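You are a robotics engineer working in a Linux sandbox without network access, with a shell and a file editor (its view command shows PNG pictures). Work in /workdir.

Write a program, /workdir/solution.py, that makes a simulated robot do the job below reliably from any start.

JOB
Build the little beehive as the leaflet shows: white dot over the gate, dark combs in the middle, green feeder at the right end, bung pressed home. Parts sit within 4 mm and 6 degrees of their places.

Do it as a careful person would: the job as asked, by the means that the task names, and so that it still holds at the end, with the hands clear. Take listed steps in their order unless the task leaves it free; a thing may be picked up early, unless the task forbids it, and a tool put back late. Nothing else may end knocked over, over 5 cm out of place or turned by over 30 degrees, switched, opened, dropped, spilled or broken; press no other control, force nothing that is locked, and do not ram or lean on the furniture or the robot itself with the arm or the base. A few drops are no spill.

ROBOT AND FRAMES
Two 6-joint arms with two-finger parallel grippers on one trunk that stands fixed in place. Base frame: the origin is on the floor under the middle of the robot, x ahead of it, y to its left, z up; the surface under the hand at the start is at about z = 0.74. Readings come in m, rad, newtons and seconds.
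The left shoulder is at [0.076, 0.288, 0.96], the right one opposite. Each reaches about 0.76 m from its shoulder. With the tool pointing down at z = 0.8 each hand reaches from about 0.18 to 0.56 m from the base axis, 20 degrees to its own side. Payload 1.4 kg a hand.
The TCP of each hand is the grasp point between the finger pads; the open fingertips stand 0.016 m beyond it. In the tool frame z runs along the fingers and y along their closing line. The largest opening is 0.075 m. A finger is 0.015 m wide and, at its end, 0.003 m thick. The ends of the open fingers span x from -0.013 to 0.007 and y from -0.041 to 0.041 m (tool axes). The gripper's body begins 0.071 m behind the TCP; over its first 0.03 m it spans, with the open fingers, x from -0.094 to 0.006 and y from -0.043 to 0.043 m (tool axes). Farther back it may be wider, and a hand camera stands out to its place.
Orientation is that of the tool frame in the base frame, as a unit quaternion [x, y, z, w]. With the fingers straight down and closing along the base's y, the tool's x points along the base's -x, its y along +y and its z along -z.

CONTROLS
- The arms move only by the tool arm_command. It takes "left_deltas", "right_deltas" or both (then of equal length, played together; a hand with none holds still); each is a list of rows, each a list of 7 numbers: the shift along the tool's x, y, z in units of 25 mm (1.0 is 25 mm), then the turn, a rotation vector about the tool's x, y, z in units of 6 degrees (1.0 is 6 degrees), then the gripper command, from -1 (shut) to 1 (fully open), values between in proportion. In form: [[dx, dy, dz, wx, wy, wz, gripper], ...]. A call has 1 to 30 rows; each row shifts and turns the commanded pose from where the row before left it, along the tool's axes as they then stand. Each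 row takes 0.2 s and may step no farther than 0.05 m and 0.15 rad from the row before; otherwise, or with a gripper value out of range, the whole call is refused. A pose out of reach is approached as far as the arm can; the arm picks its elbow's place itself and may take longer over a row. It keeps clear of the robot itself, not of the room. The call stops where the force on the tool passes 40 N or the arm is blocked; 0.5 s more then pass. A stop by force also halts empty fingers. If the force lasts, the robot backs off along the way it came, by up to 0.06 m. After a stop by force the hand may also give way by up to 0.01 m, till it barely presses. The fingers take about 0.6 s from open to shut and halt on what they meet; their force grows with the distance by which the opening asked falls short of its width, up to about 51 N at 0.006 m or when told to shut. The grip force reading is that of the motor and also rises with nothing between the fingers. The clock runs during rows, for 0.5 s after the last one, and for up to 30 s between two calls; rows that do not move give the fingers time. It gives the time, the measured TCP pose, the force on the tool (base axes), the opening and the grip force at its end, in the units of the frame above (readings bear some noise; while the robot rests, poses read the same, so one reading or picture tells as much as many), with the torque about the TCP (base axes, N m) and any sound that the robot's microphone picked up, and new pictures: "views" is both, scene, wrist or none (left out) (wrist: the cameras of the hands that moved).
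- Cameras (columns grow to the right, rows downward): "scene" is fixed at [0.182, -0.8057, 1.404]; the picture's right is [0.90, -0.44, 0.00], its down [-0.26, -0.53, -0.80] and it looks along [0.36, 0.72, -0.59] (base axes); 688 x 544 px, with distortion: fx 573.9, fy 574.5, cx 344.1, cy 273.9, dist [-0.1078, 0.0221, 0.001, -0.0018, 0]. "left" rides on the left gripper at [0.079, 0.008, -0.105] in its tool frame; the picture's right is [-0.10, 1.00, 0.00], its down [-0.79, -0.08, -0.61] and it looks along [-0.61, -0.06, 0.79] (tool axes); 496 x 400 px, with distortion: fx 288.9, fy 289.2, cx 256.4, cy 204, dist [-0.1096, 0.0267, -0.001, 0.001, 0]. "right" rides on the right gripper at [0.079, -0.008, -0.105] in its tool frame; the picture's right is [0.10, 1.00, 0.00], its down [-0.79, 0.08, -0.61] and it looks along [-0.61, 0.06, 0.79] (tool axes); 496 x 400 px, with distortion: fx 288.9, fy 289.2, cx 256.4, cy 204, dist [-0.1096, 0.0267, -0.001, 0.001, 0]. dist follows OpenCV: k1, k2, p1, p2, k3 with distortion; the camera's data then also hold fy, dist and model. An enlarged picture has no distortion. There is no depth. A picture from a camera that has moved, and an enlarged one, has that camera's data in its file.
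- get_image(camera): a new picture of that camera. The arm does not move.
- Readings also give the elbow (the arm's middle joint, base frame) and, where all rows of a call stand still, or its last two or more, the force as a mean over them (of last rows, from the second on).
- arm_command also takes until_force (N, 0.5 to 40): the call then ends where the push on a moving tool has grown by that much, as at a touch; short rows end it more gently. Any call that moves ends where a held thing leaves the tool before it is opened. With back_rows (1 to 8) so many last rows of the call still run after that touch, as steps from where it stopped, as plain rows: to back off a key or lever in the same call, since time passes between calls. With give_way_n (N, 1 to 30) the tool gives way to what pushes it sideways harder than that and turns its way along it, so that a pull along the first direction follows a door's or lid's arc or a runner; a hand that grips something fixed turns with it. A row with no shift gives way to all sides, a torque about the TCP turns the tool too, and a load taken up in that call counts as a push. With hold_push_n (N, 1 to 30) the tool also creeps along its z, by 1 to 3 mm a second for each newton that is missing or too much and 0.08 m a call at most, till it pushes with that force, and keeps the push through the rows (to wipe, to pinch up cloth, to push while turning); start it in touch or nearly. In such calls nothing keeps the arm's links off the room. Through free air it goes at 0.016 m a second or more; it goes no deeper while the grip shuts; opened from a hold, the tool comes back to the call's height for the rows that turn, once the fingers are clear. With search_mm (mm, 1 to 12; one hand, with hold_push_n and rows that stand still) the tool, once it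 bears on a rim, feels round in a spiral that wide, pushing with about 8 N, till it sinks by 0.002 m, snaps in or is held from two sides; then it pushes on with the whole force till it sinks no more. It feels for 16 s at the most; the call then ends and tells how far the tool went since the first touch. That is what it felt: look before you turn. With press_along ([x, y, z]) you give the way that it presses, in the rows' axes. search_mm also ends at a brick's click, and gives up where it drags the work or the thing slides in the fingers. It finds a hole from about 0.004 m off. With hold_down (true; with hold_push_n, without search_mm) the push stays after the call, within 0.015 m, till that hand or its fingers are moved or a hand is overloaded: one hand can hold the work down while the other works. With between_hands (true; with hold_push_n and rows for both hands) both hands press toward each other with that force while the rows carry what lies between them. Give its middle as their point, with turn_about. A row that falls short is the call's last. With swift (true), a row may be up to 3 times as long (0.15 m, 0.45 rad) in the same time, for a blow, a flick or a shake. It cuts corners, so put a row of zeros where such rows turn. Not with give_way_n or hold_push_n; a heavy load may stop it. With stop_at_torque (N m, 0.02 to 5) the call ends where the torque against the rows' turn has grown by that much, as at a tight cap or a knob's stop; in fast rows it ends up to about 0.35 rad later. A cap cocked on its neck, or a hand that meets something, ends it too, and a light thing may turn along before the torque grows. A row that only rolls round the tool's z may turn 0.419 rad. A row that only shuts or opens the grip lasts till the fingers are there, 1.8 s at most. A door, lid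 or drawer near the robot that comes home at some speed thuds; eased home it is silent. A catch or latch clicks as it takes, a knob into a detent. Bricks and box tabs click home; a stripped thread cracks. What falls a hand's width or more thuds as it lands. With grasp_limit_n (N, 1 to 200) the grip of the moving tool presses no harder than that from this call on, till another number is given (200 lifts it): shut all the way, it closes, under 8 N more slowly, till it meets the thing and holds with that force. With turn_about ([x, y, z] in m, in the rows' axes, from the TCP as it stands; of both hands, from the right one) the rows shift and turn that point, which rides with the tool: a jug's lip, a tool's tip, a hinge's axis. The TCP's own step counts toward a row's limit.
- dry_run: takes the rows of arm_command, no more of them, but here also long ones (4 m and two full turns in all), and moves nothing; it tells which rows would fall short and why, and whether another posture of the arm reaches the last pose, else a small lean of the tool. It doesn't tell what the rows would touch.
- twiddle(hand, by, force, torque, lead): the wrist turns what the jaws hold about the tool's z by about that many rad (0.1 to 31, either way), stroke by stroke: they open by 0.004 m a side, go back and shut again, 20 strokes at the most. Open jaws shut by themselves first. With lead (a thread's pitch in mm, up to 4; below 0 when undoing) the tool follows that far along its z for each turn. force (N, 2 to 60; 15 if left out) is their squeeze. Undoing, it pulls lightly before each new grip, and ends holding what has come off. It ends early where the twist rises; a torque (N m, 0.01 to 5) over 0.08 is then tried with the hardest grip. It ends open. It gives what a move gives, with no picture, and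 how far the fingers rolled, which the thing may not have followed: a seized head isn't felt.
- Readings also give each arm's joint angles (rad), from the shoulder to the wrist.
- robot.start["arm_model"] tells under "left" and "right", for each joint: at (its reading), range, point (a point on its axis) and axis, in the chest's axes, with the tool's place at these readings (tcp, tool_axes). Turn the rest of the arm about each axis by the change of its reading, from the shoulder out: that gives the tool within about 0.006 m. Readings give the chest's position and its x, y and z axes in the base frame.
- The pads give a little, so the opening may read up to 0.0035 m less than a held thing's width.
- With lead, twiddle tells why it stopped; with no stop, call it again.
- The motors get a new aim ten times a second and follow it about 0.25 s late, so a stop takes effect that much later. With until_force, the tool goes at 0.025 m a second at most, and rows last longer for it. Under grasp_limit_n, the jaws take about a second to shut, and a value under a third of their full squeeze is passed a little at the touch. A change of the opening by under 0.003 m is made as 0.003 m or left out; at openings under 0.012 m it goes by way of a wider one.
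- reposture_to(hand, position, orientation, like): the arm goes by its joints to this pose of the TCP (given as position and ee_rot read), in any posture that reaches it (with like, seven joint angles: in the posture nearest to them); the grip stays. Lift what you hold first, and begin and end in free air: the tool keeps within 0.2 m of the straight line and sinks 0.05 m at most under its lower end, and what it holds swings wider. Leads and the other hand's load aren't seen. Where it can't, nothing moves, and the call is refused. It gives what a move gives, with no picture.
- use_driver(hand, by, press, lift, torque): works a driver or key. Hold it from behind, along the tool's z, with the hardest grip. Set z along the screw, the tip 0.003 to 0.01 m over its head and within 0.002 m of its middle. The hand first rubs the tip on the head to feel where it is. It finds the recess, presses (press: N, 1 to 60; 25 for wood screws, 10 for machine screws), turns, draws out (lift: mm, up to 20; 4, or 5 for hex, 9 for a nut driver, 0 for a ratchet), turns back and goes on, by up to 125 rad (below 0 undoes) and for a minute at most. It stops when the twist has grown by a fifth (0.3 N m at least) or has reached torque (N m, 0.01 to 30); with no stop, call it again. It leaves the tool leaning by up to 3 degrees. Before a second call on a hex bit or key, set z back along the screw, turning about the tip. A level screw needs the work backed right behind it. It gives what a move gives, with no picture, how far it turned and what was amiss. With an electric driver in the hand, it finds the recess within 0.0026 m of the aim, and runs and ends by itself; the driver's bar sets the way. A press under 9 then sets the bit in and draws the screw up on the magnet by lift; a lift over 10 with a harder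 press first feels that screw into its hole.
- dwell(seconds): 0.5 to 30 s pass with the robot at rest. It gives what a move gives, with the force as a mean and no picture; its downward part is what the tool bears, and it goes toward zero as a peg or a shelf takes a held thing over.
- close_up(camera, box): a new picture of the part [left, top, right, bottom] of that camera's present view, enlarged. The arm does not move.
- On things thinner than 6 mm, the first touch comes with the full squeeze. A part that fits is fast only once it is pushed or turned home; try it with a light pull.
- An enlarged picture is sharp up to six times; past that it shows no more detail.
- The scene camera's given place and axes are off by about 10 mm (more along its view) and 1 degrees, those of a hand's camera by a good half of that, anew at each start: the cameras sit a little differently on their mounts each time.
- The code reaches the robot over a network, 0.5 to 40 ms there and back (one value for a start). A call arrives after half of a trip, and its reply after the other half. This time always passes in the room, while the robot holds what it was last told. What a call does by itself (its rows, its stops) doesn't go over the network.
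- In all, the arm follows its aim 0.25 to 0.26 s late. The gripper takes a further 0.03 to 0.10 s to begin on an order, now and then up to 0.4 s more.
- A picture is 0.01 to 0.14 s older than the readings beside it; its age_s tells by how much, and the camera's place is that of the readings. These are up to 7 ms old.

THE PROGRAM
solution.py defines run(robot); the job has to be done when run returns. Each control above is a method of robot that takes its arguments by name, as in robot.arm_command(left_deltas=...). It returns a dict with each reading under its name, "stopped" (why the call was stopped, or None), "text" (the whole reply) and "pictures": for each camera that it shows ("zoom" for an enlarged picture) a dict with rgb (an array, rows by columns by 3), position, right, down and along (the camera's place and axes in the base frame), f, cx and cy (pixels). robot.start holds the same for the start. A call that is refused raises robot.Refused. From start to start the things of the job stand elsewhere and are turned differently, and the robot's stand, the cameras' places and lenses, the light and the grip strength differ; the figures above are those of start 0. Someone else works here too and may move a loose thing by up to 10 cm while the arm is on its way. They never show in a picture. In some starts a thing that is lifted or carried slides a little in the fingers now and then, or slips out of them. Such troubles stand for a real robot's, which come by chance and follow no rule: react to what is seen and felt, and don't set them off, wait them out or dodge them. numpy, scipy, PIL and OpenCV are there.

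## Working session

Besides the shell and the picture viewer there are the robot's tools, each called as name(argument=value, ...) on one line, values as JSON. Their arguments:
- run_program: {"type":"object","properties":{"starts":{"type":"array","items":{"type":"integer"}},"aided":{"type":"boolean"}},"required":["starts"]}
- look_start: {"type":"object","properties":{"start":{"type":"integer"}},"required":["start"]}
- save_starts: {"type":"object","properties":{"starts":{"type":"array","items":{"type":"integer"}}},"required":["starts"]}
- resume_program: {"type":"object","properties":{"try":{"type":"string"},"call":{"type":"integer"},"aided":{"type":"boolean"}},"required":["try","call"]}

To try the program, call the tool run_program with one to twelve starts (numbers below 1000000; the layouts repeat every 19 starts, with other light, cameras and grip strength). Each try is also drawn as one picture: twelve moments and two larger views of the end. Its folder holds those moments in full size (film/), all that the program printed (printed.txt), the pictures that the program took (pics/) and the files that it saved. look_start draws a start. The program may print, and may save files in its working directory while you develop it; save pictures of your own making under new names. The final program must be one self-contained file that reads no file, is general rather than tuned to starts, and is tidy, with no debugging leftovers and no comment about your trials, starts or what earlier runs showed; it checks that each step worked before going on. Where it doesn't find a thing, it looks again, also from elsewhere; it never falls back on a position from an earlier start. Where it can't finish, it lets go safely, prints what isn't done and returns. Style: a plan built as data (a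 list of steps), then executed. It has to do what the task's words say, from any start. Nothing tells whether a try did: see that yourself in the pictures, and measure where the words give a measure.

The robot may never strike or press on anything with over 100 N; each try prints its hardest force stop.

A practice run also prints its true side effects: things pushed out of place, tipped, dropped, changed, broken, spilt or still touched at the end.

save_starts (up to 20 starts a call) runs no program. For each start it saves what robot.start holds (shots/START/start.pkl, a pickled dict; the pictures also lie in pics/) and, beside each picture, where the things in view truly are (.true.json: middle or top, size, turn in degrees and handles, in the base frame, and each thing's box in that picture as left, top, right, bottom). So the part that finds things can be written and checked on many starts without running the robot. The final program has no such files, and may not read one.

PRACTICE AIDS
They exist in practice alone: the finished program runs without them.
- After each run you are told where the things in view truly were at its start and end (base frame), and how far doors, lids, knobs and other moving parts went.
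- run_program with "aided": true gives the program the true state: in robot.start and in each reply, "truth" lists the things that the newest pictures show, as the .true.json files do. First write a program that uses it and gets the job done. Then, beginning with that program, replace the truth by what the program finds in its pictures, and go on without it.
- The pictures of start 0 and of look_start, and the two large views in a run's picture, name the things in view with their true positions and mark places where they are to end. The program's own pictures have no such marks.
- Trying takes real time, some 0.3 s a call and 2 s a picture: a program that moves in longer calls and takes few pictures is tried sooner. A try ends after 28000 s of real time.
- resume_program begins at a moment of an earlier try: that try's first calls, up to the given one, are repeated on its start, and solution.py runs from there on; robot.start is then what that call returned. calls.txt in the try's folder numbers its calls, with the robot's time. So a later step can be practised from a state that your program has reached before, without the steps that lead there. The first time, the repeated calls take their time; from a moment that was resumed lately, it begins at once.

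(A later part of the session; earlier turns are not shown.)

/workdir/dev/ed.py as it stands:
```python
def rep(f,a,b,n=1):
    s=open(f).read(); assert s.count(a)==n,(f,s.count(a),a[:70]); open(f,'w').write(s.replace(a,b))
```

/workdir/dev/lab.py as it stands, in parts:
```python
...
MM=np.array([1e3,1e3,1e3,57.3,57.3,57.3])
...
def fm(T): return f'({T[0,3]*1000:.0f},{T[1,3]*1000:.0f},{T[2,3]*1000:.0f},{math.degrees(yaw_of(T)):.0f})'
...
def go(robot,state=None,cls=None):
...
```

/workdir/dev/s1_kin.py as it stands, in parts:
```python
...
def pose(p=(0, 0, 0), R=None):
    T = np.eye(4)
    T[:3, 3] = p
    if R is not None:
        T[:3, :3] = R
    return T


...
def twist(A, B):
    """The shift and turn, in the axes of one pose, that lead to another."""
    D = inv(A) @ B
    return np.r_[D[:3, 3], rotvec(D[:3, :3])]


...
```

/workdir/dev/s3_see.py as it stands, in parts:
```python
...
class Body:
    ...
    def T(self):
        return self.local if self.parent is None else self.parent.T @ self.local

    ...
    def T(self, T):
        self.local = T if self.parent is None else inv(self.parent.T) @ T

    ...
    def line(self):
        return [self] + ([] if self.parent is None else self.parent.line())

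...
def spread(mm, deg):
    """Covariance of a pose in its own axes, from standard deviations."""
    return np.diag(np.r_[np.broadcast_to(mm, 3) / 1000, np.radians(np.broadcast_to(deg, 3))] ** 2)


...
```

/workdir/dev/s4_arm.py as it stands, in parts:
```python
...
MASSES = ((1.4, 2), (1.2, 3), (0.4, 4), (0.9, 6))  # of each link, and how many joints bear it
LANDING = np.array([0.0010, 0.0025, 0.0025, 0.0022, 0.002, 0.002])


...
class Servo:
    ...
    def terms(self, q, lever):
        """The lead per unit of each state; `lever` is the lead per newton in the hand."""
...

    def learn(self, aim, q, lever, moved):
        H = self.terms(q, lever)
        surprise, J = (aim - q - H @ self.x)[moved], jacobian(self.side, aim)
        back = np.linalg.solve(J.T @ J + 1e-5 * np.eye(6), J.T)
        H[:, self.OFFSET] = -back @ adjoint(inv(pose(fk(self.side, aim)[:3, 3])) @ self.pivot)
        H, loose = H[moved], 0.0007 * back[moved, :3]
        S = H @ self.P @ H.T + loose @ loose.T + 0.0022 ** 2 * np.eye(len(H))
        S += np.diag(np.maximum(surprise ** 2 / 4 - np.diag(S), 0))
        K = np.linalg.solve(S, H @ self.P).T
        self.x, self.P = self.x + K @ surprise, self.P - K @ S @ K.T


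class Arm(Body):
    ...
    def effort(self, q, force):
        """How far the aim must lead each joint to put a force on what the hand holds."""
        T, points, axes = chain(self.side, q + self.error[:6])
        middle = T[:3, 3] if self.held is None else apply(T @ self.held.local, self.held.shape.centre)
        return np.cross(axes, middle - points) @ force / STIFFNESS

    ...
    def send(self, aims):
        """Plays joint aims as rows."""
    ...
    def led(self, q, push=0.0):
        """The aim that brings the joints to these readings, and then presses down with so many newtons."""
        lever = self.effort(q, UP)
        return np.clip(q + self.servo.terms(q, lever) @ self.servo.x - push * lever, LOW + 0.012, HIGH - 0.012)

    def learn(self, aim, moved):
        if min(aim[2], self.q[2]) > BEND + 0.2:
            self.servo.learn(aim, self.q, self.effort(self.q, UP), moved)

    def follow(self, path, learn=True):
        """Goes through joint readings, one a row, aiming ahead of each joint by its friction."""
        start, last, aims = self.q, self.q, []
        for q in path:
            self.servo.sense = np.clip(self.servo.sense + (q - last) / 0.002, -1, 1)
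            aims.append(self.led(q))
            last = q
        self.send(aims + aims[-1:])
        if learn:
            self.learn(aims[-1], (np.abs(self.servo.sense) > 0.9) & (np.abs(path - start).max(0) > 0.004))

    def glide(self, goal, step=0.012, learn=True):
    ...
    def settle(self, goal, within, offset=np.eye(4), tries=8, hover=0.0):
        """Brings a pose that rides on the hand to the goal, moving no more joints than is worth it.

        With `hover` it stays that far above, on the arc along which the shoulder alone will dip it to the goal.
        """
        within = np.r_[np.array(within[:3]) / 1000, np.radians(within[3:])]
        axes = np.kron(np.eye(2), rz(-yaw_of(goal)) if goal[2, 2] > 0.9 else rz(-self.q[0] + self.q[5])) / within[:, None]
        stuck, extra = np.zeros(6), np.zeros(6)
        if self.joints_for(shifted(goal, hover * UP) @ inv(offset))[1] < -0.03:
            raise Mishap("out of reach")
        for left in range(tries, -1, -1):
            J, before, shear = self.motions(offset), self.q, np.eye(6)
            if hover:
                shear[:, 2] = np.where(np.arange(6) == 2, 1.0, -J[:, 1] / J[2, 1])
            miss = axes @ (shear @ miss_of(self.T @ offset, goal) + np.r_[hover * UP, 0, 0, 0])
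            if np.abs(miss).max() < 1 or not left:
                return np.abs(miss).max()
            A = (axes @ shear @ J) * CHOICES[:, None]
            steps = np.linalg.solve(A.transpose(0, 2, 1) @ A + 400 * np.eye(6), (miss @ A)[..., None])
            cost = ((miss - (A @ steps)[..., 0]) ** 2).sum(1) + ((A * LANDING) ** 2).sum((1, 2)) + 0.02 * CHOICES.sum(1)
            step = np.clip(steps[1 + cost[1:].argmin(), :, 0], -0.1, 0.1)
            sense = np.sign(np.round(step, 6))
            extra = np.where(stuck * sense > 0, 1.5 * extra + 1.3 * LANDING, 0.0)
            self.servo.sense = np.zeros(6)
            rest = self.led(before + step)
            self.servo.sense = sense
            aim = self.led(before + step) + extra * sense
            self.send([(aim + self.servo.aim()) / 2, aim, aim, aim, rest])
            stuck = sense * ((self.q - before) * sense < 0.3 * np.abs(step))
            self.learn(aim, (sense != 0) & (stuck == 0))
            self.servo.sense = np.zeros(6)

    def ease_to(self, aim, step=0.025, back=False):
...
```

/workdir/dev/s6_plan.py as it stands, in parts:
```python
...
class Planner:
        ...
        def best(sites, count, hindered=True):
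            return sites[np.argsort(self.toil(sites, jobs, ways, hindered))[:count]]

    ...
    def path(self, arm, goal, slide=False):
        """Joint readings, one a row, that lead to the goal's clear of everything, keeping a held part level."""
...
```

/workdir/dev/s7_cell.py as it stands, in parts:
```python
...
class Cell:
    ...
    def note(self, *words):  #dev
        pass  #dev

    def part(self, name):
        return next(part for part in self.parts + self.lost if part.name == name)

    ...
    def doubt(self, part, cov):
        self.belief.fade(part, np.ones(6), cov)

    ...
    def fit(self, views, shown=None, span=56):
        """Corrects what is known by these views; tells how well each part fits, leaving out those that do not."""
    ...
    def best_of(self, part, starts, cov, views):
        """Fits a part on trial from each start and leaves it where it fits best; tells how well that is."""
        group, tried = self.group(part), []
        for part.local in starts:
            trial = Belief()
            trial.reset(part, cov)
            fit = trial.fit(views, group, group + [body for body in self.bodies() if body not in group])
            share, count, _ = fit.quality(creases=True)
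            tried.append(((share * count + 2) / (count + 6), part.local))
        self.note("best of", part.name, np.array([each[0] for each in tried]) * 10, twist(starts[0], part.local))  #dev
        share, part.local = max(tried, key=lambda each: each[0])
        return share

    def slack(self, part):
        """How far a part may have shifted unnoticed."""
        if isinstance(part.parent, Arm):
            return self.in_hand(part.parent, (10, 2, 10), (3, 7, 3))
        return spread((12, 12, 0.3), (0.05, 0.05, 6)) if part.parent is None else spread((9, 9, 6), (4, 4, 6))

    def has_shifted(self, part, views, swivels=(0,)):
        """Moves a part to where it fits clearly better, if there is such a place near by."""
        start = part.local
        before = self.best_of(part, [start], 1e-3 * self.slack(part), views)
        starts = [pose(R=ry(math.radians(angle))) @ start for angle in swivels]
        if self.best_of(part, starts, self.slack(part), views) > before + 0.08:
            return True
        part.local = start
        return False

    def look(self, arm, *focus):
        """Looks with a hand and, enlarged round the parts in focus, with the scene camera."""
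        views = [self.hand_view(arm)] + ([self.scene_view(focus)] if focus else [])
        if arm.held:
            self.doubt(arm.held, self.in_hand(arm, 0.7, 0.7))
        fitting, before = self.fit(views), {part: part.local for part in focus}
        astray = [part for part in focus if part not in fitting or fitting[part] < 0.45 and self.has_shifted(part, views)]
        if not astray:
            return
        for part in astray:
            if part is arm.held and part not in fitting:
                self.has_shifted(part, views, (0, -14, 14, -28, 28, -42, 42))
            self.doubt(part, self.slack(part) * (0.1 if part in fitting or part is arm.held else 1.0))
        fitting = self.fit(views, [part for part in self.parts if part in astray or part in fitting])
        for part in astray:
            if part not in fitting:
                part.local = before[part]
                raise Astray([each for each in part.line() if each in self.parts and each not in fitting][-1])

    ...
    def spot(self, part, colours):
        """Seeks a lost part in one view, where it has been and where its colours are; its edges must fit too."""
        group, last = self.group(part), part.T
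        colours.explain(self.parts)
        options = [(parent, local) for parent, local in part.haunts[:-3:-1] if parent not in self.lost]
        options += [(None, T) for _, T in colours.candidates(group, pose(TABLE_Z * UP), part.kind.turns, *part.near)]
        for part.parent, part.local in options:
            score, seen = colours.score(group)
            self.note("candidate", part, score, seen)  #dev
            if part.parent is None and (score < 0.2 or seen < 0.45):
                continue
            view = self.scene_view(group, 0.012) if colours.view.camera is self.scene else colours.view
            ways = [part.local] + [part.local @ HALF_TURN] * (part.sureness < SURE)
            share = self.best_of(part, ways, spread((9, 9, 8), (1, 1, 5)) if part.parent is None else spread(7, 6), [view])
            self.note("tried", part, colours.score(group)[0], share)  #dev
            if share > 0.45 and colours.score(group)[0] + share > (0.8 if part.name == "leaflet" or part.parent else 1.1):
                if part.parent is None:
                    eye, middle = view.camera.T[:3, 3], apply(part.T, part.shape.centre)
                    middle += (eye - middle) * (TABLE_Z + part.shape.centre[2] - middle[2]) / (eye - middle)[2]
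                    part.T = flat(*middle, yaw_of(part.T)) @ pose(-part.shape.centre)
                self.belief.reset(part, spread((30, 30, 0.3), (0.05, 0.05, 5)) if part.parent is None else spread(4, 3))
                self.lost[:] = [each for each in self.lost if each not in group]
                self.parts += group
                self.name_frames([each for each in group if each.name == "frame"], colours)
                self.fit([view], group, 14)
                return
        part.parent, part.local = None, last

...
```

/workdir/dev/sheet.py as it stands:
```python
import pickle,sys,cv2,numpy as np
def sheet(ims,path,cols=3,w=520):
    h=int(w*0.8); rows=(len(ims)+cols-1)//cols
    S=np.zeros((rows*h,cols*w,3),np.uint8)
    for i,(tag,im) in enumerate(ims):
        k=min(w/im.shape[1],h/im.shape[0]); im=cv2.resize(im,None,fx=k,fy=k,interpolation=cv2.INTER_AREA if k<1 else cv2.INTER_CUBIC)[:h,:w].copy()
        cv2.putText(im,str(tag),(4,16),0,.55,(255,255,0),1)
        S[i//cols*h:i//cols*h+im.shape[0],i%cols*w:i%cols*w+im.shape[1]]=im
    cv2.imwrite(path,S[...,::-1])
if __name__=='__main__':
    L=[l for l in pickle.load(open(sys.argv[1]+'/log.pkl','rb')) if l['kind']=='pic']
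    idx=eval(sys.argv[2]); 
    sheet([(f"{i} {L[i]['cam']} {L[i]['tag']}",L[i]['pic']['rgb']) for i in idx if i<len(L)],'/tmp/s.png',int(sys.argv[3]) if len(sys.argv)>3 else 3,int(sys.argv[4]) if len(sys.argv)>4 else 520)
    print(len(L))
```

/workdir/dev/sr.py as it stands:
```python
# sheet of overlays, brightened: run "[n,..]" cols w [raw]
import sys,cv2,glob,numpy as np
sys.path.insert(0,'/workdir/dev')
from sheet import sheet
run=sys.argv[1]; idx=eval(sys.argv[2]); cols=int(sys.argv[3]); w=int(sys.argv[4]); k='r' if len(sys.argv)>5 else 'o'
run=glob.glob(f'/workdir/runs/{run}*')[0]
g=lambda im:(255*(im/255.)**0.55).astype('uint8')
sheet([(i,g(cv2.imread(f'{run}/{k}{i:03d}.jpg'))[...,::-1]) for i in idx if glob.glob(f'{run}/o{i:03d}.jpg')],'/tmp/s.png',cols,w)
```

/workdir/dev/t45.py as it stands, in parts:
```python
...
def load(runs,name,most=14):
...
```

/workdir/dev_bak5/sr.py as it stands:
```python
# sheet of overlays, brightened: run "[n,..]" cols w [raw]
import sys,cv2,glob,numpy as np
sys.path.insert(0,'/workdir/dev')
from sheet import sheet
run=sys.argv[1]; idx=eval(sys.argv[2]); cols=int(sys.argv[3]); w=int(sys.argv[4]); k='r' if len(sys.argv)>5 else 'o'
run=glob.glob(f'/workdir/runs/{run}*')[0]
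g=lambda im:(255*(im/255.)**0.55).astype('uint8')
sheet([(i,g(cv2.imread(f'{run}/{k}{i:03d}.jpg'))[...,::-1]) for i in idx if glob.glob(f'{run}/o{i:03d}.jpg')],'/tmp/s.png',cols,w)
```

```bash
cd /workdir/dev; python3 - <<'E'
from ed import rep
f='s4_arm.py'
rep(f,'''LANDING = np.array([0.0010, 0.0025, 0.0025, 0.0022, 0.002, 0.002])
''','''LANDING = np.array([0.0010, 0.0025, 0.0025, 0.0022, 0.002, 0.002])  # how exactly each joint can be moved
MOST_URGE = np.array([0.008, 0.018, 0.018, 0.03, 0.03, 0.03])
''')
rep(f,'''    def learn(self, aim, q, lever, moved):
        H = self.terms(q, lever)
''','''    def urge(self, more):
        """Leads joints that stuck by that much more."""
        self.x[self.PASSING] = np.clip(self.x[self.PASSING] + more, -MOST_URGE, MOST_URGE)
        self.P[self.PASSING, self.PASSING] += np.diag(more ** 2)

    def learn(self, aim, q, lever, moved):
        H = self.terms(q, lever)
''')
rep(f,'''    def learn(self, aim, moved):
        if min(aim[2], self.q[2]) > BEND + 0.2:
            self.servo.learn(aim, self.q, self.effort(self.q, UP), moved)
''','''    def learn(self, aim, sense):
        """Learns from the joints that were drawn to where they are, in this sense, by this aim."""
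        if min(aim[2], self.q[2]) > BEND + 0.2:
            self.servo.sense = sense
            self.servo.learn(aim, self.q, self.effort(self.q, UP), sense != 0)
            self.servo.sense = np.zeros(6)

    def arrive(self, aims, q):
        """Plays aims that lead to these joint readings, waits, and takes the strain off; tells the aim at rest."""
        self.servo.sense = np.zeros(6)
        rest = self.led(q)
        self.send(aims + [aims[-1], aims[-1], (aims[-1] + rest) / 2, rest])
        return rest
''')
rep(f,'''        self.send(aims + aims[-1:])
        if learn:
            self.learn(aims[-1], (np.abs(self.servo.sense) > 0.9) & (np.abs(path - start).max(0) > 0.004))
''','''        sense = np.trunc(1.1 * self.servo.sense) * (np.abs(path - start).max(0) > 0.004)
        self.arrive(aims, last)
        if learn:
            self.learn(aims[-1], sense)
''')
rep(f,'''        stuck, extra = np.zeros(6), np.zeros(6)
''','''        more = np.zeros(6)
''')
rep(f,'''            sense = np.sign(np.round(step, 6))
            extra = np.where(stuck * sense > 0, 1.5 * extra + 1.3 * LANDING, 0.0)
            self.servo.sense = np.zeros(6)
            rest = self.led(before + step)
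            self.servo.sense = sense
            aim = self.led(before + step) + extra * sense
            self.send([(aim + self.servo.aim()) / 2, aim, aim, aim, rest])
            stuck = sense * ((self.q - before) * sense < 0.3 * np.abs(step))
            self.learn(aim, (sense != 0) & (stuck == 0))
            self.servo.sense = np.zeros(6)
''','''            sense = self.servo.sense = np.sign(np.round(step, 6))
            aim = self.led(before + step)
            rest = self.arrive([(aim + self.servo.aim()) / 2, aim], before + step)
            moved = self.q - before
            slid = (np.abs(moved) > 0.004) & (moved * sense <= 0)
            stuck = (moved * sense < 0.3 * np.abs(step)) & ~slid
            self.learn(np.where(slid, rest, aim), np.where(slid, np.sign(moved), sense * ~stuck))
            more = stuck * np.minimum(0.5 * (np.abs(step) + more) + 1.3 * LANDING, MOST_URGE / 2)
            self.servo.urge(more * sense)
''')
f='s7_cell.py'
rep(f,'''        """Fits a part on trial from each start and leaves it where it fits best; tells how well that is."""''',
'''        """Fits a part on trial from each start and leaves it where it fits best.

        Tells the share and the number of its edge points that were found there.
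        """''')
rep(f,'''            tried.append(((share * count + 2) / (count + 6), part.local))
        self.note("best of", part.name, np.array([each[0] for each in tried]) * 10, twist(starts[0], part.local))  #dev
        share, part.local = max(tried, key=lambda each: each[0])
        return share
''','''            tried.append(((share * count + 2) / (count + 6), share * count, part.local))
        share, found, part.local = max(tried, key=lambda each: each[0] * (each[1] + 2))
        self.note("best of", part.name, np.array([each[0] for each in tried]) * 10, round(found), twist(starts[0], part.local))  #dev
        return share, found
''')
rep(f,'''        before = self.best_of(part, [start], 1e-3 * self.slack(part), views)
        starts = [pose(R=ry(math.radians(angle))) @ start for angle in swivels]
        if self.best_of(part, starts, self.slack(part), views) > before + 0.08:
            return True
''','''        share_here, found_here = self.best_of(part, [start], 1e-3 * self.slack(part), views)
        starts = [pose(R=ry(math.radians(angle))) @ start for angle in swivels]
        share, found = self.best_of(part, starts, self.slack(part), views)
        if share > max(share_here + 0.08, 0.55 * (gap(start, part.local)[1] > 0.2)) and found > 1.15 * found_here + 2:
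            return True
''')
rep(f,'''            share = self.best_of(part, ways, spread((9, 9, 8), (1, 1, 5)) if part.parent is None else spread(7, 6), [view])
''','''            share, _ = self.best_of(part, ways, spread((9, 9, 8), (1, 1, 5)) if part.parent is None else spread(7, 6), [view])
''')
E
python3 - <<'E'
import sys; sys.path.insert(0,'/workdir/dev')
from lab import *
import glob,re
d='/workdir/runs/021_start59'
for f in sorted(glob.glob(d+'/state*.pkl'),key=lambda f:int(re.findall(r'state(\d+)',f)[0])):
    s=pickle.load(open(f,'rb')); P={p.name:p for p in s['parts']}; st=s['steps'][2]
    print(f[-12:],twist(P['floor'].T@st.place,P['box'].T)*MM, fm(P['floor'].T))
E
tail -12 /workdir/runs/021_start59/log.txt | cut -c1-200
```

```text
/state29.pkl [-366.2  145.7  -18.4   -0.     0.   -56.8] (615,55,740,-80)
/state53.pkl [ -10.8 -490.9  -16.9   -0.1    0.3   62.9] (544,-0,741,160)
/state89.pkl [ -11.5 -491.   -17.8   -0.     0.2   62.9] (544,-1,741,160)
/state99.pkl [   7.6 -477.9   54.5   -0.3   -4.    62.5] (544,-1,741,160)
state141.pkl [12.7 -6.3 59.7 -1.8 -1.4 -0.9] (544,-1,741,160)
state155.pkl [ -24.5 -301.3  -18.2    0.     0.2   84.7] (547,-1,741,160)
state190.pkl [-0.7  0.7 -0.2 -0.   0.  -0. ] (547,-1,741,160)
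state234.pkl [-0.7  1.  -0.3 -0.   0.  -0. ] (547,-1,741,160)
state265.pkl [-0.7  0.9 -0.3 -0.   0.  -0. ] (547,-2,741,160)
state306.pkl [-0.7  0.9 -0.3 -0.   0.  -0. ] (548,-2,741,160)
state344.pkl [-0.7  0.8 -0.4 -0.   0.  -0. ] (548,-2,741,160)
state370.pkl [-0.7  0.9 -0.3 -0.   0.  -0. ] (548,-2,741,160)
state420.pkl [-0.7  0.9 -0.3 -0.   0.   0. ] (548,-2,741,160)
state434.pkl [-0.7  0.9 -0.3 -0.   0.   0. ] (548,-2,741,160)
state491.pkl [-0.7  0.9 -0.4 -0.   0.   0. ] (548,-3,741,160)
state543.pkl [-0.7  0.9 -0.4 -0.   0.   0. ] (549,-3,741,160)
state576.pkl [-0.7  0.9 -0.4 -0.   0.   0. ] (549,-3,741,160)
state610.pkl [-0.7  0.8 -0.4 -0.   0.   0. ] (549,-3,741,160)
state620.pkl [-0.7  0.8 -0.4 -0.   0.   0. ] (549,-2,741,160)
state667.pkl [-1.8 -8.3 -0.4 -0.6  0.1  2.6] (549,-2,741,161)
[687 1218s 1455]   o269 roo:0.9/294/0.9 
[688 1220s 1457] aimed [0.4] [ 1.  -0.5  6.6  0.2 -0.4  0. ] | err [ 0.9  3.9 -1.4] t1
[689 1222s 1459] dipped [-0.4 -0.6 -5.   0.4  0.6 -0. ] | err [ 1.5  4.1 -3. ] t1
[692 1224s 1463]   o271 roo:0.9/309/0.8 flo:0.5/93/0.4 
[698 1233s 1480] aimed [0.6] [ 1.6 -0.9  8.2 -0.  -0.4 -0.1] | err [ 0.9  2.  -1.9] t1
[699 1235s 1483] dipped [ 0.4 -1.8 -3.3  0.2  0.5 -0.2] | err [ 1.4  3.  -4.4] t0
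[704 1240s 1490]   o273 box:0.4/51/0.4 
[704 1240s 1490] best of box [8.4] [-0.   0.  -0.   0.   0.  -0.1]
[704 1240s 1490] best of box [8.5] [-0.1  0.1 -0.   0.   0.  -0.1]
[704 1240s 1490] left [ 1.3 -1.4  0.1 -0.4  0.  -0.7] | err [0.3 3.4 0.1] t0
[706 1252s 1498] END ['box']
[706 1252s 1498] robot calls took 1306
```

```bash
cd /workdir/dev; awk '{n=substr($1,2)+0; if(n>=620 && n<=667) print}' /workdir/runs/021_start59/log.txt | cut -c1-220
```

```text
[620 1082s 1319]   o241  
[620 1082s 1319] ROUTE roof (624,-290,739,86) r54[-32   0]~-40>(544,-20,856,-20) 9.1
[627 1110s 1337]   o243  
[629 1114s 1339] at grasp [-0.5  0.9  0.9  0.  -0.2 -0.1]
[630 1115s 1341] gap 0.0218
[633 1116s 1344]   o245 lea:0.4/70/0.3 roo:0.9/203/0.9 roof[ 3.  -0.   2.2 -0.1  0.4  0.1] 
[636 1119s 1348]   o247 lea:0.5/95/0.4 roo:0.9/222/0.9 flo:0.3/53/0.4 roof[ 2.5 -0.1  0.1 -0.  -0.1  0. ] BAD floor
[636 1119s 1348]   o249 roo:1.0/222/0.9 roof[ 2.5 -0.1  0.1 -0.  -0.1  0. ] 
[640 1136s 1368]   o251 box:0.1/60/0.2 roo:0.8/267/0.7 flo:0.4/94/0.4 cro:0.1/80/0.1 righ[-2.8 -0.9 -0.7  0.2 -0.3  0.2] BAD box crown board
[640 1136s 1369]   o253 roo:0.8/266/0.7 flo:0.4/92/0.4 righ[-2.8 -0.9 -0.7  0.1 -0.3  0.2] 
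[640 1136s 1369]   o255 roo:0.8/266/0.7 flo:0.5/79/0.4 box[-0.9 -7.6  1.6 -0.9  0.2  2.7] 
[644 1141s 1375]   o257 roo:0.9/283/0.8 
[649 1149s 1382] aimed [0.2] [ 0.4  1.2  6.8  0.4 -0.3  0. ] | err [-2.   3.7 -1.2] t1
[650 1151s 1384] dipped [-0.3 -0.8 -6.3 -1.   0.3 -0. ] | err [-1.1  2.5 -2.4] t0
[653 1152s 1388]   o259 roo:0.9/297/0.8 
[661 1165s 1405] aimed [1.1] [ 0.3  0.6  8.5  0.6 -0.  -0.5] | err [ 0.4  2.8 -0.6] t2
[662 1167s 1407] dipped [-0.  -1.7 -1.5 -0.6  0.2 -0.6] | err [ 1.1  2.1 -2.6] t0
[667 1172s 1414]   o261 flo:0.5/89/0.4 righ[ 1.5 -0.5  1.9 -0.1  0.4 -0.5] roof[-0.3 -2.7 -0.4 -0.6  0.1 -0.4] 
[667 1172s 1414] left [ 1.  -2.2  0.2 -0.6  0.  -0.9] | err [0.3 2.3 0.1] t0
[667 1172s 1414] ROUTE roof (548,-14,856,-17) l45[0 0]>(548,-12,856,-17) 0.9
```

```bash
cd /workdir/dev; cat t40.py; python3 - <<'E'
import pickle
st,log=pickle.load(open('/workdir/runs/021_start59/log.pkl','rb'))
for n,(name,k,r) in enumerate(log,1):
    if n>=600 and r.get('truth') and name=='close_up':
        print(n,[(t['name'][5:9],[round(x*1000) for x in t['centre']],t['yaw']) for t in r['truth'] if t['name'] in('hive floor','hive box','hive roof')])
E
python3 sr.py 021_start59 "[244,248,251,252,255,256]" 3 560
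```

```text
from lab import *
import glob
run=glob.glob(f'/workdir/runs/{sys.argv[1]}*')[0] if (sys:=__import__('sys')) else 0
a,b=int(sys.argv[2]),int(sys.argv[3]); names=sys.argv[4].split(',')
st,log=pickle.load(open(run+'/log.pkl','rb'))
off=int(sys.argv[5]) if len(sys.argv)>5 else 0
for i,(n,k,r) in enumerate(log,1+off):
    if a<=i<=b:
        h='left' if 'left_deltas' in k else 'right'
        s=f"{i} {n[:7]} {len(k.get(h+'_deltas',[]))}"
        if n=='arm_command': s+=f" {h[0]} {np.array(r[h+'_position'])*1e3} F{np.array(r[h+'_wrist_force'])} gap {r[h+'_finger_gap']*1e3:.1f} {r['stopped'] or ''}"
        for t in r.get('truth') or []:
            if NM.get(t['name']) in names and (t['name'] not in('comb frame','foundation frame') or t['centre'][2]>.8 or len(sys.argv)>6): s+=f" | {NM[t['name']]} {np.array(t['centre'])*1e3} y{t['yaw']} t{t['tilt']}"
        print(s)
610 [('floo', [544, 4, 758], 160.0), ('box', [539, -13, 813], 160.0), ('roof', [619, -284, 785], -94.0)]
613 [('floo', [544, 4, 758], 160.0), ('box', [539, -13, 813], 160.0), ('roof', [619, -284, 785], -94.0)]
620 [('floo', [544, 4, 758], 160.0), ('box', [539, -13, 813], 160.0), ('roof', [619, -284, 785], -94.0)]
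627 [('floo', [544, 4, 758], 160.0), ('box', [539, -13, 813], 160.0), ('roof', [619, -284, 785], -94.0)]
633 [('floo', [547, 11, 758], 163.0), ('box', [542, -6, 813], 163.0), ('roof', [639, -287, 785], -132.0)]
636 [('floo', [547, 11, 758], 163.0), ('box', [542, -6, 813], 163.0), ('roof', [635, -286, 855], -132.0)]
640 [('floo', [547, 11, 758], 163.0), ('box', [542, -6, 813], 163.0), ('roof', [540, -12, 979], 161.0)]
644 [('floo', [547, 11, 758], 163.0), ('box', [542, -6, 813], 163.0), ('roof', [542, -8, 930], 163.0)]
653 [('floo', [547, 11, 758], 163.0), ('box', [542, -6, 813], 163.0), ('roof', [540, -5, 906], 163.0)]
667 [('floo', [547, 11, 758], 163.0), ('box', [542, -6, 813], 163.0), ('roof', [543, -7, 901], 163.0)]
674 [('floo', [547, 11, 758], 163.0), ('box', [542, -6, 813], 163.0), ('roof', [543, -7, 901], 163.0)]
680 [('floo', [547, 11, 758], 163.0), ('box', [542, -6, 813], 163.0), ('roof', [539, -4, 971], 163.0)]
683 [('floo', [547, 11, 758], 163.0), ('box', [542, -6, 813], 163.0), ('roof', [541, -1, 975], 163.0)]
687 [('floo', [547, 11, 758], 163.0), ('box', [542, -6, 813], 163.0), ('roof', [543, -5, 929], 163.0)]
692 [('floo', [547, 11, 758], 163.0), ('box', [542, -6, 813], 163.0), ('roof', [543, -5, 911], 163.0)]
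704 [('floo', [547, 11, 758], 163.0), ('box', [542, -6, 813], 163.0), ('roof', [544, -5, 901], 163.0)]
```

View /tmp/s.png

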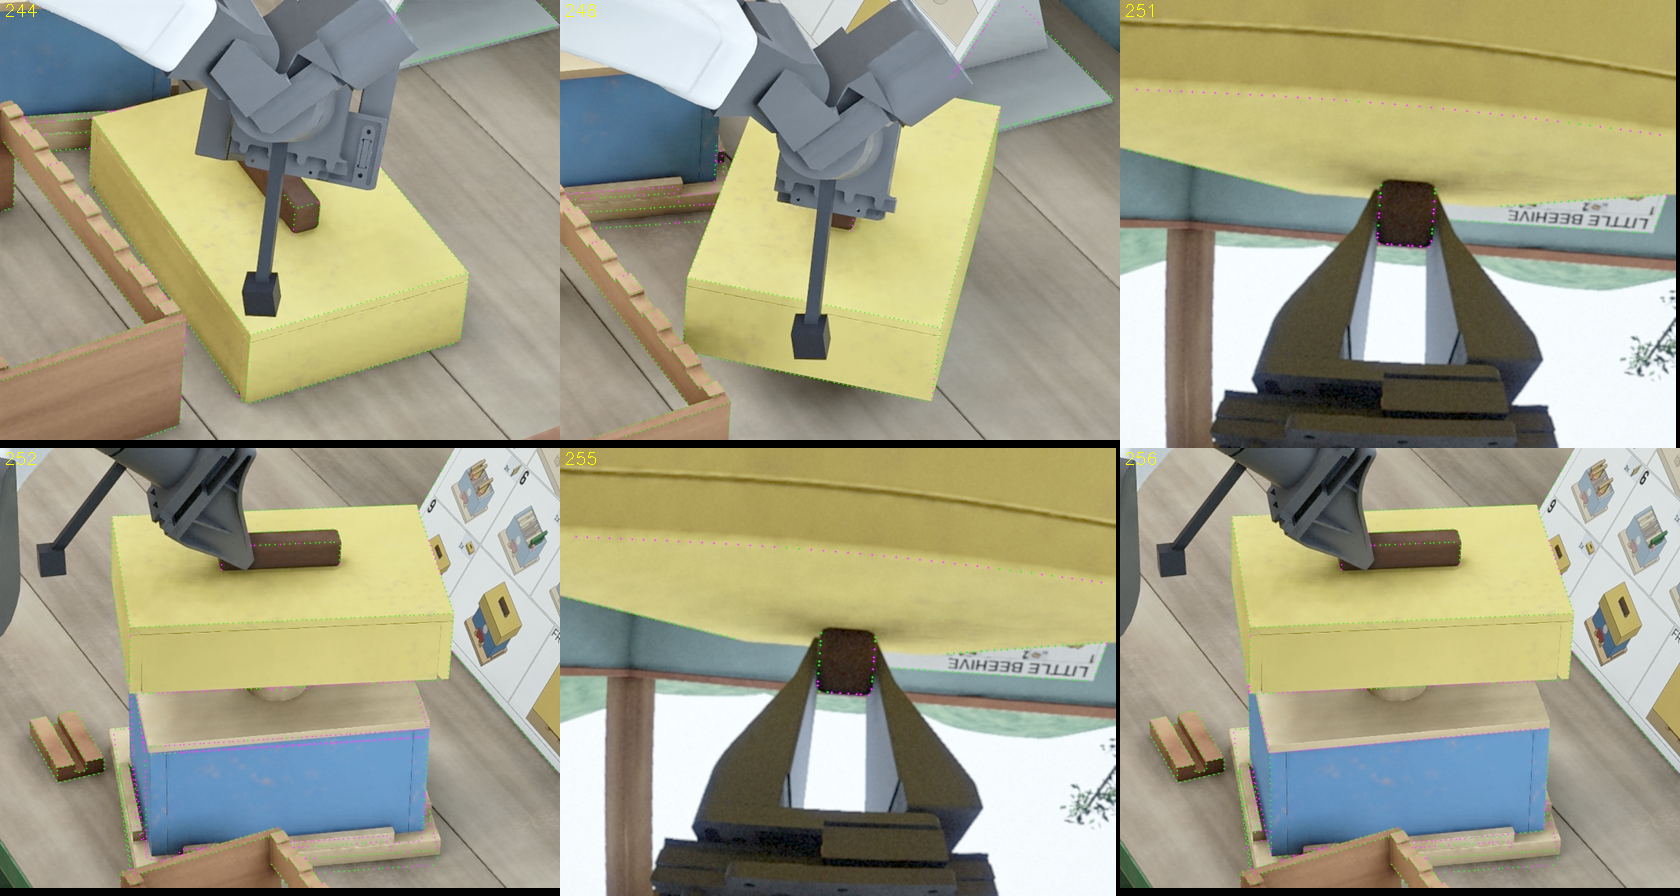

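```bash
cd /workdir/dev; python3 - <<'E'
from ed import rep
f='s7_cell.py'
rep(f,'''        fitting, before = self.fit(views), {part: part.local for part in focus}
        astray =''','''        fitting = self.fit(views)
        stacks = {part.line()[-1] for part in focus if part.parent in self.parts and fitting.get(part, 0.0) < 0.35}
        for base in stacks:
            self.doubt(base, 0.5 * self.slack(base))
        fitting, before = self.fit(views) if stacks else fitting, {part: part.local for part in focus}
        astray =''')
E
cat > /workdir/solution.py <<'E'
import sys; sys.path.insert(0,'/workdir/dev')
from lab import *
def run(robot): go(robot)
E
export OMP_NUM_THREADS=1 OPENBLAS_NUM_THREADS=1; (timeout 500 python3 fake.py "[5]" > /tmp/a.txt 2>&1 &); timeout 500 python3 fake.py "[16]"; sleep 15; cat /tmp/a.txt; grep -c aimed /tmp/fake5.txt /tmp/fake16.txt; grep "MISHAP\|ROUTE" /tmp/fake16.txt | cut -c1-150
```

```text
The beehive is built.
16 ok [] 265 85
The beehive is built.
5 ok [] 224 84
/tmp/fake5.txt:18
/tmp/fake16.txt:18
[0 0s 31] ROUTE floor (697,105,740,-96) l35[-34 -68]>(649,14,740,-118) 0.5
[14 27s 35] ROUTE gate (533,147,746,-95) l12[0 0]>(482,165,740,-105)r54[0 0]>(595,43,758,-118) 11.8
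[23 44s 37] ROUTE gate (482,165,740,-105) r54[0 0]>(595,43,758,-118) 2.1
[42 90s 39] ROUTE box (723,486,740,74) l70[-34  66]>(751,417,740,-16)l62[-111    0]>(671,3,758,-118) 21.9
[56 132s 42] ROUTE box (759,418,740,-16) l70[-111  -30]>(671,3,758,-118) 7.3
[71 162s 46] ROUTE comb (528,-184,749,-98) l70[  0 -14]>(679,18,769,-118) 2.7
[88 195s 50] ROUTE comb (506,-347,749,-98) r45[  0 -28]=(350,-60,870,0)l62[ 0 28]>(663,-12,769,62) 10.2
[122 278s 54] ROUTE foundation (534,-144,749,-98) l70[0 0]>(710,79,769,-118) 2.3
[138 309s 58] ROUTE foundation (517,-265,749,-98) r45[  0 -28]=(350,-60,870,0)l62[ 0 28]>(694,48,769,62) 10.2
[170 392s 62] ROUTE foundation (511,-306,749,-98) r70[  0 -28]>(647,-42,769,-118) 4.3
[189 441s 65] ROUTE feeder (523,-225,749,-98) r70[0 0]>(631,-72,769,-118) 2.3
[206 473s 69] ROUTE crown board (512,395,740,-91) l62[ 2 -9]>(671,3,868,-118) 1.7
[222 519s 74] ROUTE bung (500,25,740,134) l62[5 8]>(671,3,878,102) 1.7
[242 556s 78] ROUTE roof (748,-342,740,-84) r70[-32   0]~50>(671,3,856,62) 13.3
```

run_program(starts=[62,64,65,66,67,92], aided=true)

```text
start 62: the program ran to its end; ended at 1967 s after 1114 calls; force stops 0; side effects: none; picture: runs/023_start62/film.png
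truly, at the start (base frame, m): hive floor middle [0.615, 0.051, 0.758], turned -88.0 degrees; entrance gate middle [0.426, 0.059, 0.765], turned -83.0 degrees; hive box middle [0.61, 0.371, 0.795], turned -83.0 degrees; foundation frame middle [0.422, -0.15, 0.797], turned -96.0 degrees; foundation frame middle [0.409, -0.272, 0.797], turned -96.0 degrees; comb frame middle [0.418, -0.191, 0.797], turned -96.0 degrees; comb frame middle [0.4, -0.354, 0.797], turned -96.0 degrees; foundation frame middle [0.405, -0.313, 0.797], turned -96.0 degrees; frame feeder middle [0.413, -0.232, 0.797], turned -96.0 degrees; crown board middle [0.415, 0.339, 0.752], turned -94.0 degrees; hive roof middle [0.657, -0.375, 0.785], turned 124.0 degrees; cork bung middle [0.431, -0.026, 0.755], turned -151.0 degrees; gate block middle [0.426, 0.059, 0.748], turned -83.0 degrees; frame rack middle [0.411, -0.252, 0.789], turned -96.0 degrees
truly, at the end (base frame, m): hive floor middle [0.582, 0.031, 0.758], turned -76.0 degrees; entrance gate middle [0.517, 0.015, 0.778], turned -76.0 degrees; hive box middle [0.599, 0.035, 0.813], turned -76.0 degrees; hive roof middle [0.598, 0.034, 0.901], turned -75.0 degrees; cork bung middle [0.599, 0.035, 0.893], turned 180.0 degrees; frame rack middle [0.414, -0.253, 0.789], turned -96.0 degrees; gate block middle [0.425, 0.059, 0.748], turned -83.0 degrees
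Not done: box

start 64: the program ran to its end; ended at 920 s after 479 calls; force stops 0; side effects: none; picture: runs/023_start64/film.png
truly, at the start (base frame, m): hive floor middle [0.58, 0.208, 0.758], turned -84.0 degrees; entrance gate middle [0.378, 0.235, 0.765], turned -93.0 degrees; hive box middle [0.669, 0.513, 0.795], turned -94.0 degrees; foundation frame middle [0.433, -0.017, 0.797], turned -87.0 degrees; foundation frame middle [0.439, -0.139, 0.797], turned -87.0 degrees; comb frame middle [0.435, -0.058, 0.797], turned -87.0 degrees; comb frame middle [0.444, -0.221, 0.797], turned -87.0 degrees; foundation frame middle [0.442, -0.18, 0.797], turned -87.0 degrees; frame feeder middle [0.437, -0.099, 0.797], turned -87.0 degrees; crown board middle [0.464, 0.574, 0.752], turned -107.0 degrees; hive roof middle [0.654, -0.13, 0.785], turned 103.0 degrees; cork bung middle [0.391, 0.064, 0.755], turned 34.0 degrees; gate block middle [0.378, 0.235, 0.748], turned -93.0 degrees; frame rack middle [0.438, -0.119, 0.789], turned -87.0 degrees
truly, at the end (base frame, m): hive floor middle [0.541, 0.178, 0.758], turned -77.0 degrees; entrance gate middle [0.475, 0.164, 0.778], turned 103.0 degrees; hive box middle [0.558, 0.181, 0.813], turned -77.0 degrees; hive roof middle [0.559, 0.182, 0.901], turned 102.0 degrees; gate block middle [0.381, 0.235, 0.748], turned -93.0 degrees
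The beehive is built.

start 65: the program ran to its end; ended at 136 s after 42 calls; force stops 0; side effects: hv floor is still touched; picture: runs/023_start65/film.png
truly, at the start (base frame, m): hive floor middle [0.664, 0.054, 0.758], turned -88.0 degrees; entrance gate middle [0.48, 0.104, 0.765], turned -88.0 degrees; hive box middle [0.737, 0.383, 0.795], turned 59.0 degrees; foundation frame middle [0.526, -0.189, 0.797], turned -93.0 degrees; foundation frame middle [0.52, -0.312, 0.797], turned -93.0 degrees; comb frame middle [0.524, -0.23, 0.797], turned -93.0 degrees; comb frame middle [0.516, -0.394, 0.797], turned -93.0 degrees; foundation frame middle [0.518, -0.353, 0.797], turned -93.0 degrees; frame feeder middle [0.522, -0.271, 0.797], turned -93.0 degrees; crown board middle [0.528, 0.34, 0.752], turned -90.0 degrees; hive roof middle [0.785, -0.306, 0.785], turned 175.0 degrees; cork bung middle [0.478, -0.085, 0.755], turned 69.0 degrees; gate block middle [0.48, 0.104, 0.748], turned -88.0 degrees; frame rack middle [0.521, -0.292, 0.789], turned -93.0 degrees
truly, at the end (base frame, m): hive floor middle [0.678, 0.064, 0.794], turned -54.0 degrees; entrance gate middle [0.48, 0.104, 0.765], turned -88.0 degrees; hive box middle [0.737, 0.383, 0.795], turned 59.0 degrees; foundation frame middle [0.526, -0.189, 0.797], turned -93.0 degrees; foundation frame middle [0.52, -0.312, 0.797], turned -93.0 degrees; comb frame middle [0.524, -0.23, 0.797], turned -93.0 degrees; comb frame middle [0.516, -0.394, 0.797], turned -93.0 degrees; foundation frame middle [0.518, -0.353, 0.797], turned -93.0 degrees; frame feeder middle [0.522, -0.271, 0.797], turned -93.0 degrees; crown board middle [0.528, 0.34, 0.752], turned -90.0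 degrees; hive roof middle [0.785, -0.306, 0.785], turned 175.0 degrees; cork bung middle [0.478, -0.085, 0.755], turned 69.0 degrees; gate block middle [0.48, 0.104, 0.748], turned -88.0 degrees; frame rack middle [0.521, -0.292, 0.789], turned -93.0 degrees; leaflet middle [0.987, 0.028, 0.873], turned -93.0 degrees
Not done: floor, gate, box, comb, comb, foundation, foundation, foundation, feeder, crown board, bung, roof

start 66: the program ran to its end; ended at 944 s after 456 calls; force stops 0; side effects: none; picture: runs/023_start66/film.png
truly, at the start (base frame, m): hive floor middle [0.539, 0.099, 0.758], turned -85.0 degrees; entrance gate middle [0.378, 0.164, 0.765], turned -89.0 degrees; hive box middle [0.641, 0.508, 0.795], turned -140.0 degrees; foundation frame middle [0.374, -0.1, 0.797], turned -86.0 degrees; foundation frame middle [0.383, -0.223, 0.797], turned -86.0 degrees; comb frame middle [0.377, -0.141, 0.797], turned -86.0 degrees; comb frame middle [0.388, -0.304, 0.797], turned -86.0 degrees; foundation frame middle [0.386, -0.263, 0.797], turned -86.0 degrees; frame feeder middle [0.38, -0.182, 0.797], turned -86.0 degrees; crown board middle [0.362, 0.378, 0.752], turned -88.0 degrees; hive roof middle [0.652, -0.267, 0.785], turned 7.0 degrees; cork bung middle [0.365, 0.043, 0.755], turned -30.0 degrees; gate block middle [0.378, 0.164, 0.748], turned -89.0 degrees; frame rack middle [0.381, -0.202, 0.789], turned -86.0 degrees
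truly, at the end (base frame, m): hive floor middle [0.564, 0.077, 0.758], turned 159.0 degrees; hive box middle [0.558, 0.06, 0.813], turned 159.0 degrees; hive roof middle [0.56, 0.058, 0.901], turned 159.0 degrees; frame rack middle [0.384, -0.202, 0.789], turned -86.0 degrees; gate block middle [0.379, 0.164, 0.748], turned -89.0 degrees
The beehive is built.

start 67: the program ran to its end; ended at 1043 s after 554 calls; force stops 0; side effects: none; picture: runs/023_start67/film.png
truly, at the start (base frame, m): hive floor middle [0.558, 0.176, 0.758], turned -94.0 degrees; entrance gate middle [0.341, 0.191, 0.765], turned -104.0 degrees; hive box middle [0.605, 0.484, 0.795], turned -88.0 degrees; foundation frame middle [0.377, -0.035, 0.797], turned -96.0 degrees; foundation frame middle [0.365, -0.158, 0.797], turned -96.0 degrees; comb frame middle [0.373, -0.076, 0.797], turned -96.0 degrees; comb frame middle [0.357, -0.239, 0.797], turned -96.0 degrees; foundation frame middle [0.361, -0.199, 0.797], turned -96.0 degrees; frame feeder middle [0.369, -0.117, 0.797], turned -96.0 degrees; crown board middle [0.375, 0.568, 0.752], turned -96.0 degrees; hive roof middle [0.591, -0.152, 0.785], turned -99.0 degrees; cork bung middle [0.394, 0.048, 0.755], turned 107.0 degrees; gate block middle [0.341, 0.191, 0.748], turned -104.0 degrees; frame rack middle [0.367, -0.137, 0.789], turned -96.0 degrees
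truly, at the end (base frame, m): hive floor middle [0.521, 0.169, 0.758], turned 109.0 degrees; hive box middle [0.505, 0.163, 0.813], turned 109.0 degrees; hive roof middle [0.505, 0.164, 0.901], turned -71.0 degrees; frame rack middle [0.368, -0.137, 0.789], turned -95.0 degrees; gate block middle [0.343, 0.191, 0.748], turned -104.0 degrees
The beehive is built.

start 92: the program ran to its end; ended at 911 s after 459 calls; force stops 0; side effects: none; picture: runs/023_start92/film.png
truly, at the start (base frame, m): hive floor middle [0.697, 0.105, 0.758], turned -96.0 degrees; entrance gate middle [0.533, 0.147, 0.765], turned -95.0 degrees; hive box middle [0.723, 0.486, 0.795], turned 74.0 degrees; foundation frame middle [0.534, -0.143, 0.797], turned -98.0 degrees; foundation frame middle [0.517, -0.265, 0.797], turned -98.0 degrees; comb frame middle [0.528, -0.184, 0.797], turned -98.0 degrees; comb frame middle [0.506, -0.346, 0.797], turned -98.0 degrees; foundation frame middle [0.512, -0.306, 0.797], turned -98.0 degrees; frame feeder middle [0.523, -0.225, 0.797], turned -98.0 degrees; crown board middle [0.512, 0.395, 0.752], turned -91.0 degrees; hive roof middle [0.749, -0.342, 0.785], turned -84.0 degrees; cork bung middle [0.5, 0.026, 0.755], turned 134.0 degrees; gate block middle [0.533, 0.147, 0.748], turned -95.0 degrees; frame rack middle [0.52, -0.245, 0.789], turned -98.0 degrees
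truly, at the end (base frame, m): hive floor middle [0.665, 0.007, 0.758], turned -62.0 degrees; entrance gate middle [0.605, -0.024, 0.778], turned -62.0 degrees; hive box middle [0.68, 0.015, 0.813], turned -62.0 degrees; hive roof middle [0.681, 0.014, 0.901], turned 118.0 degrees; gate block middle [0.532, 0.147, 0.748], turned -95.0 degrees; frame rack middle [0.521, -0.245, 0.789], turned -98.0 degrees
The beehive is built.
```

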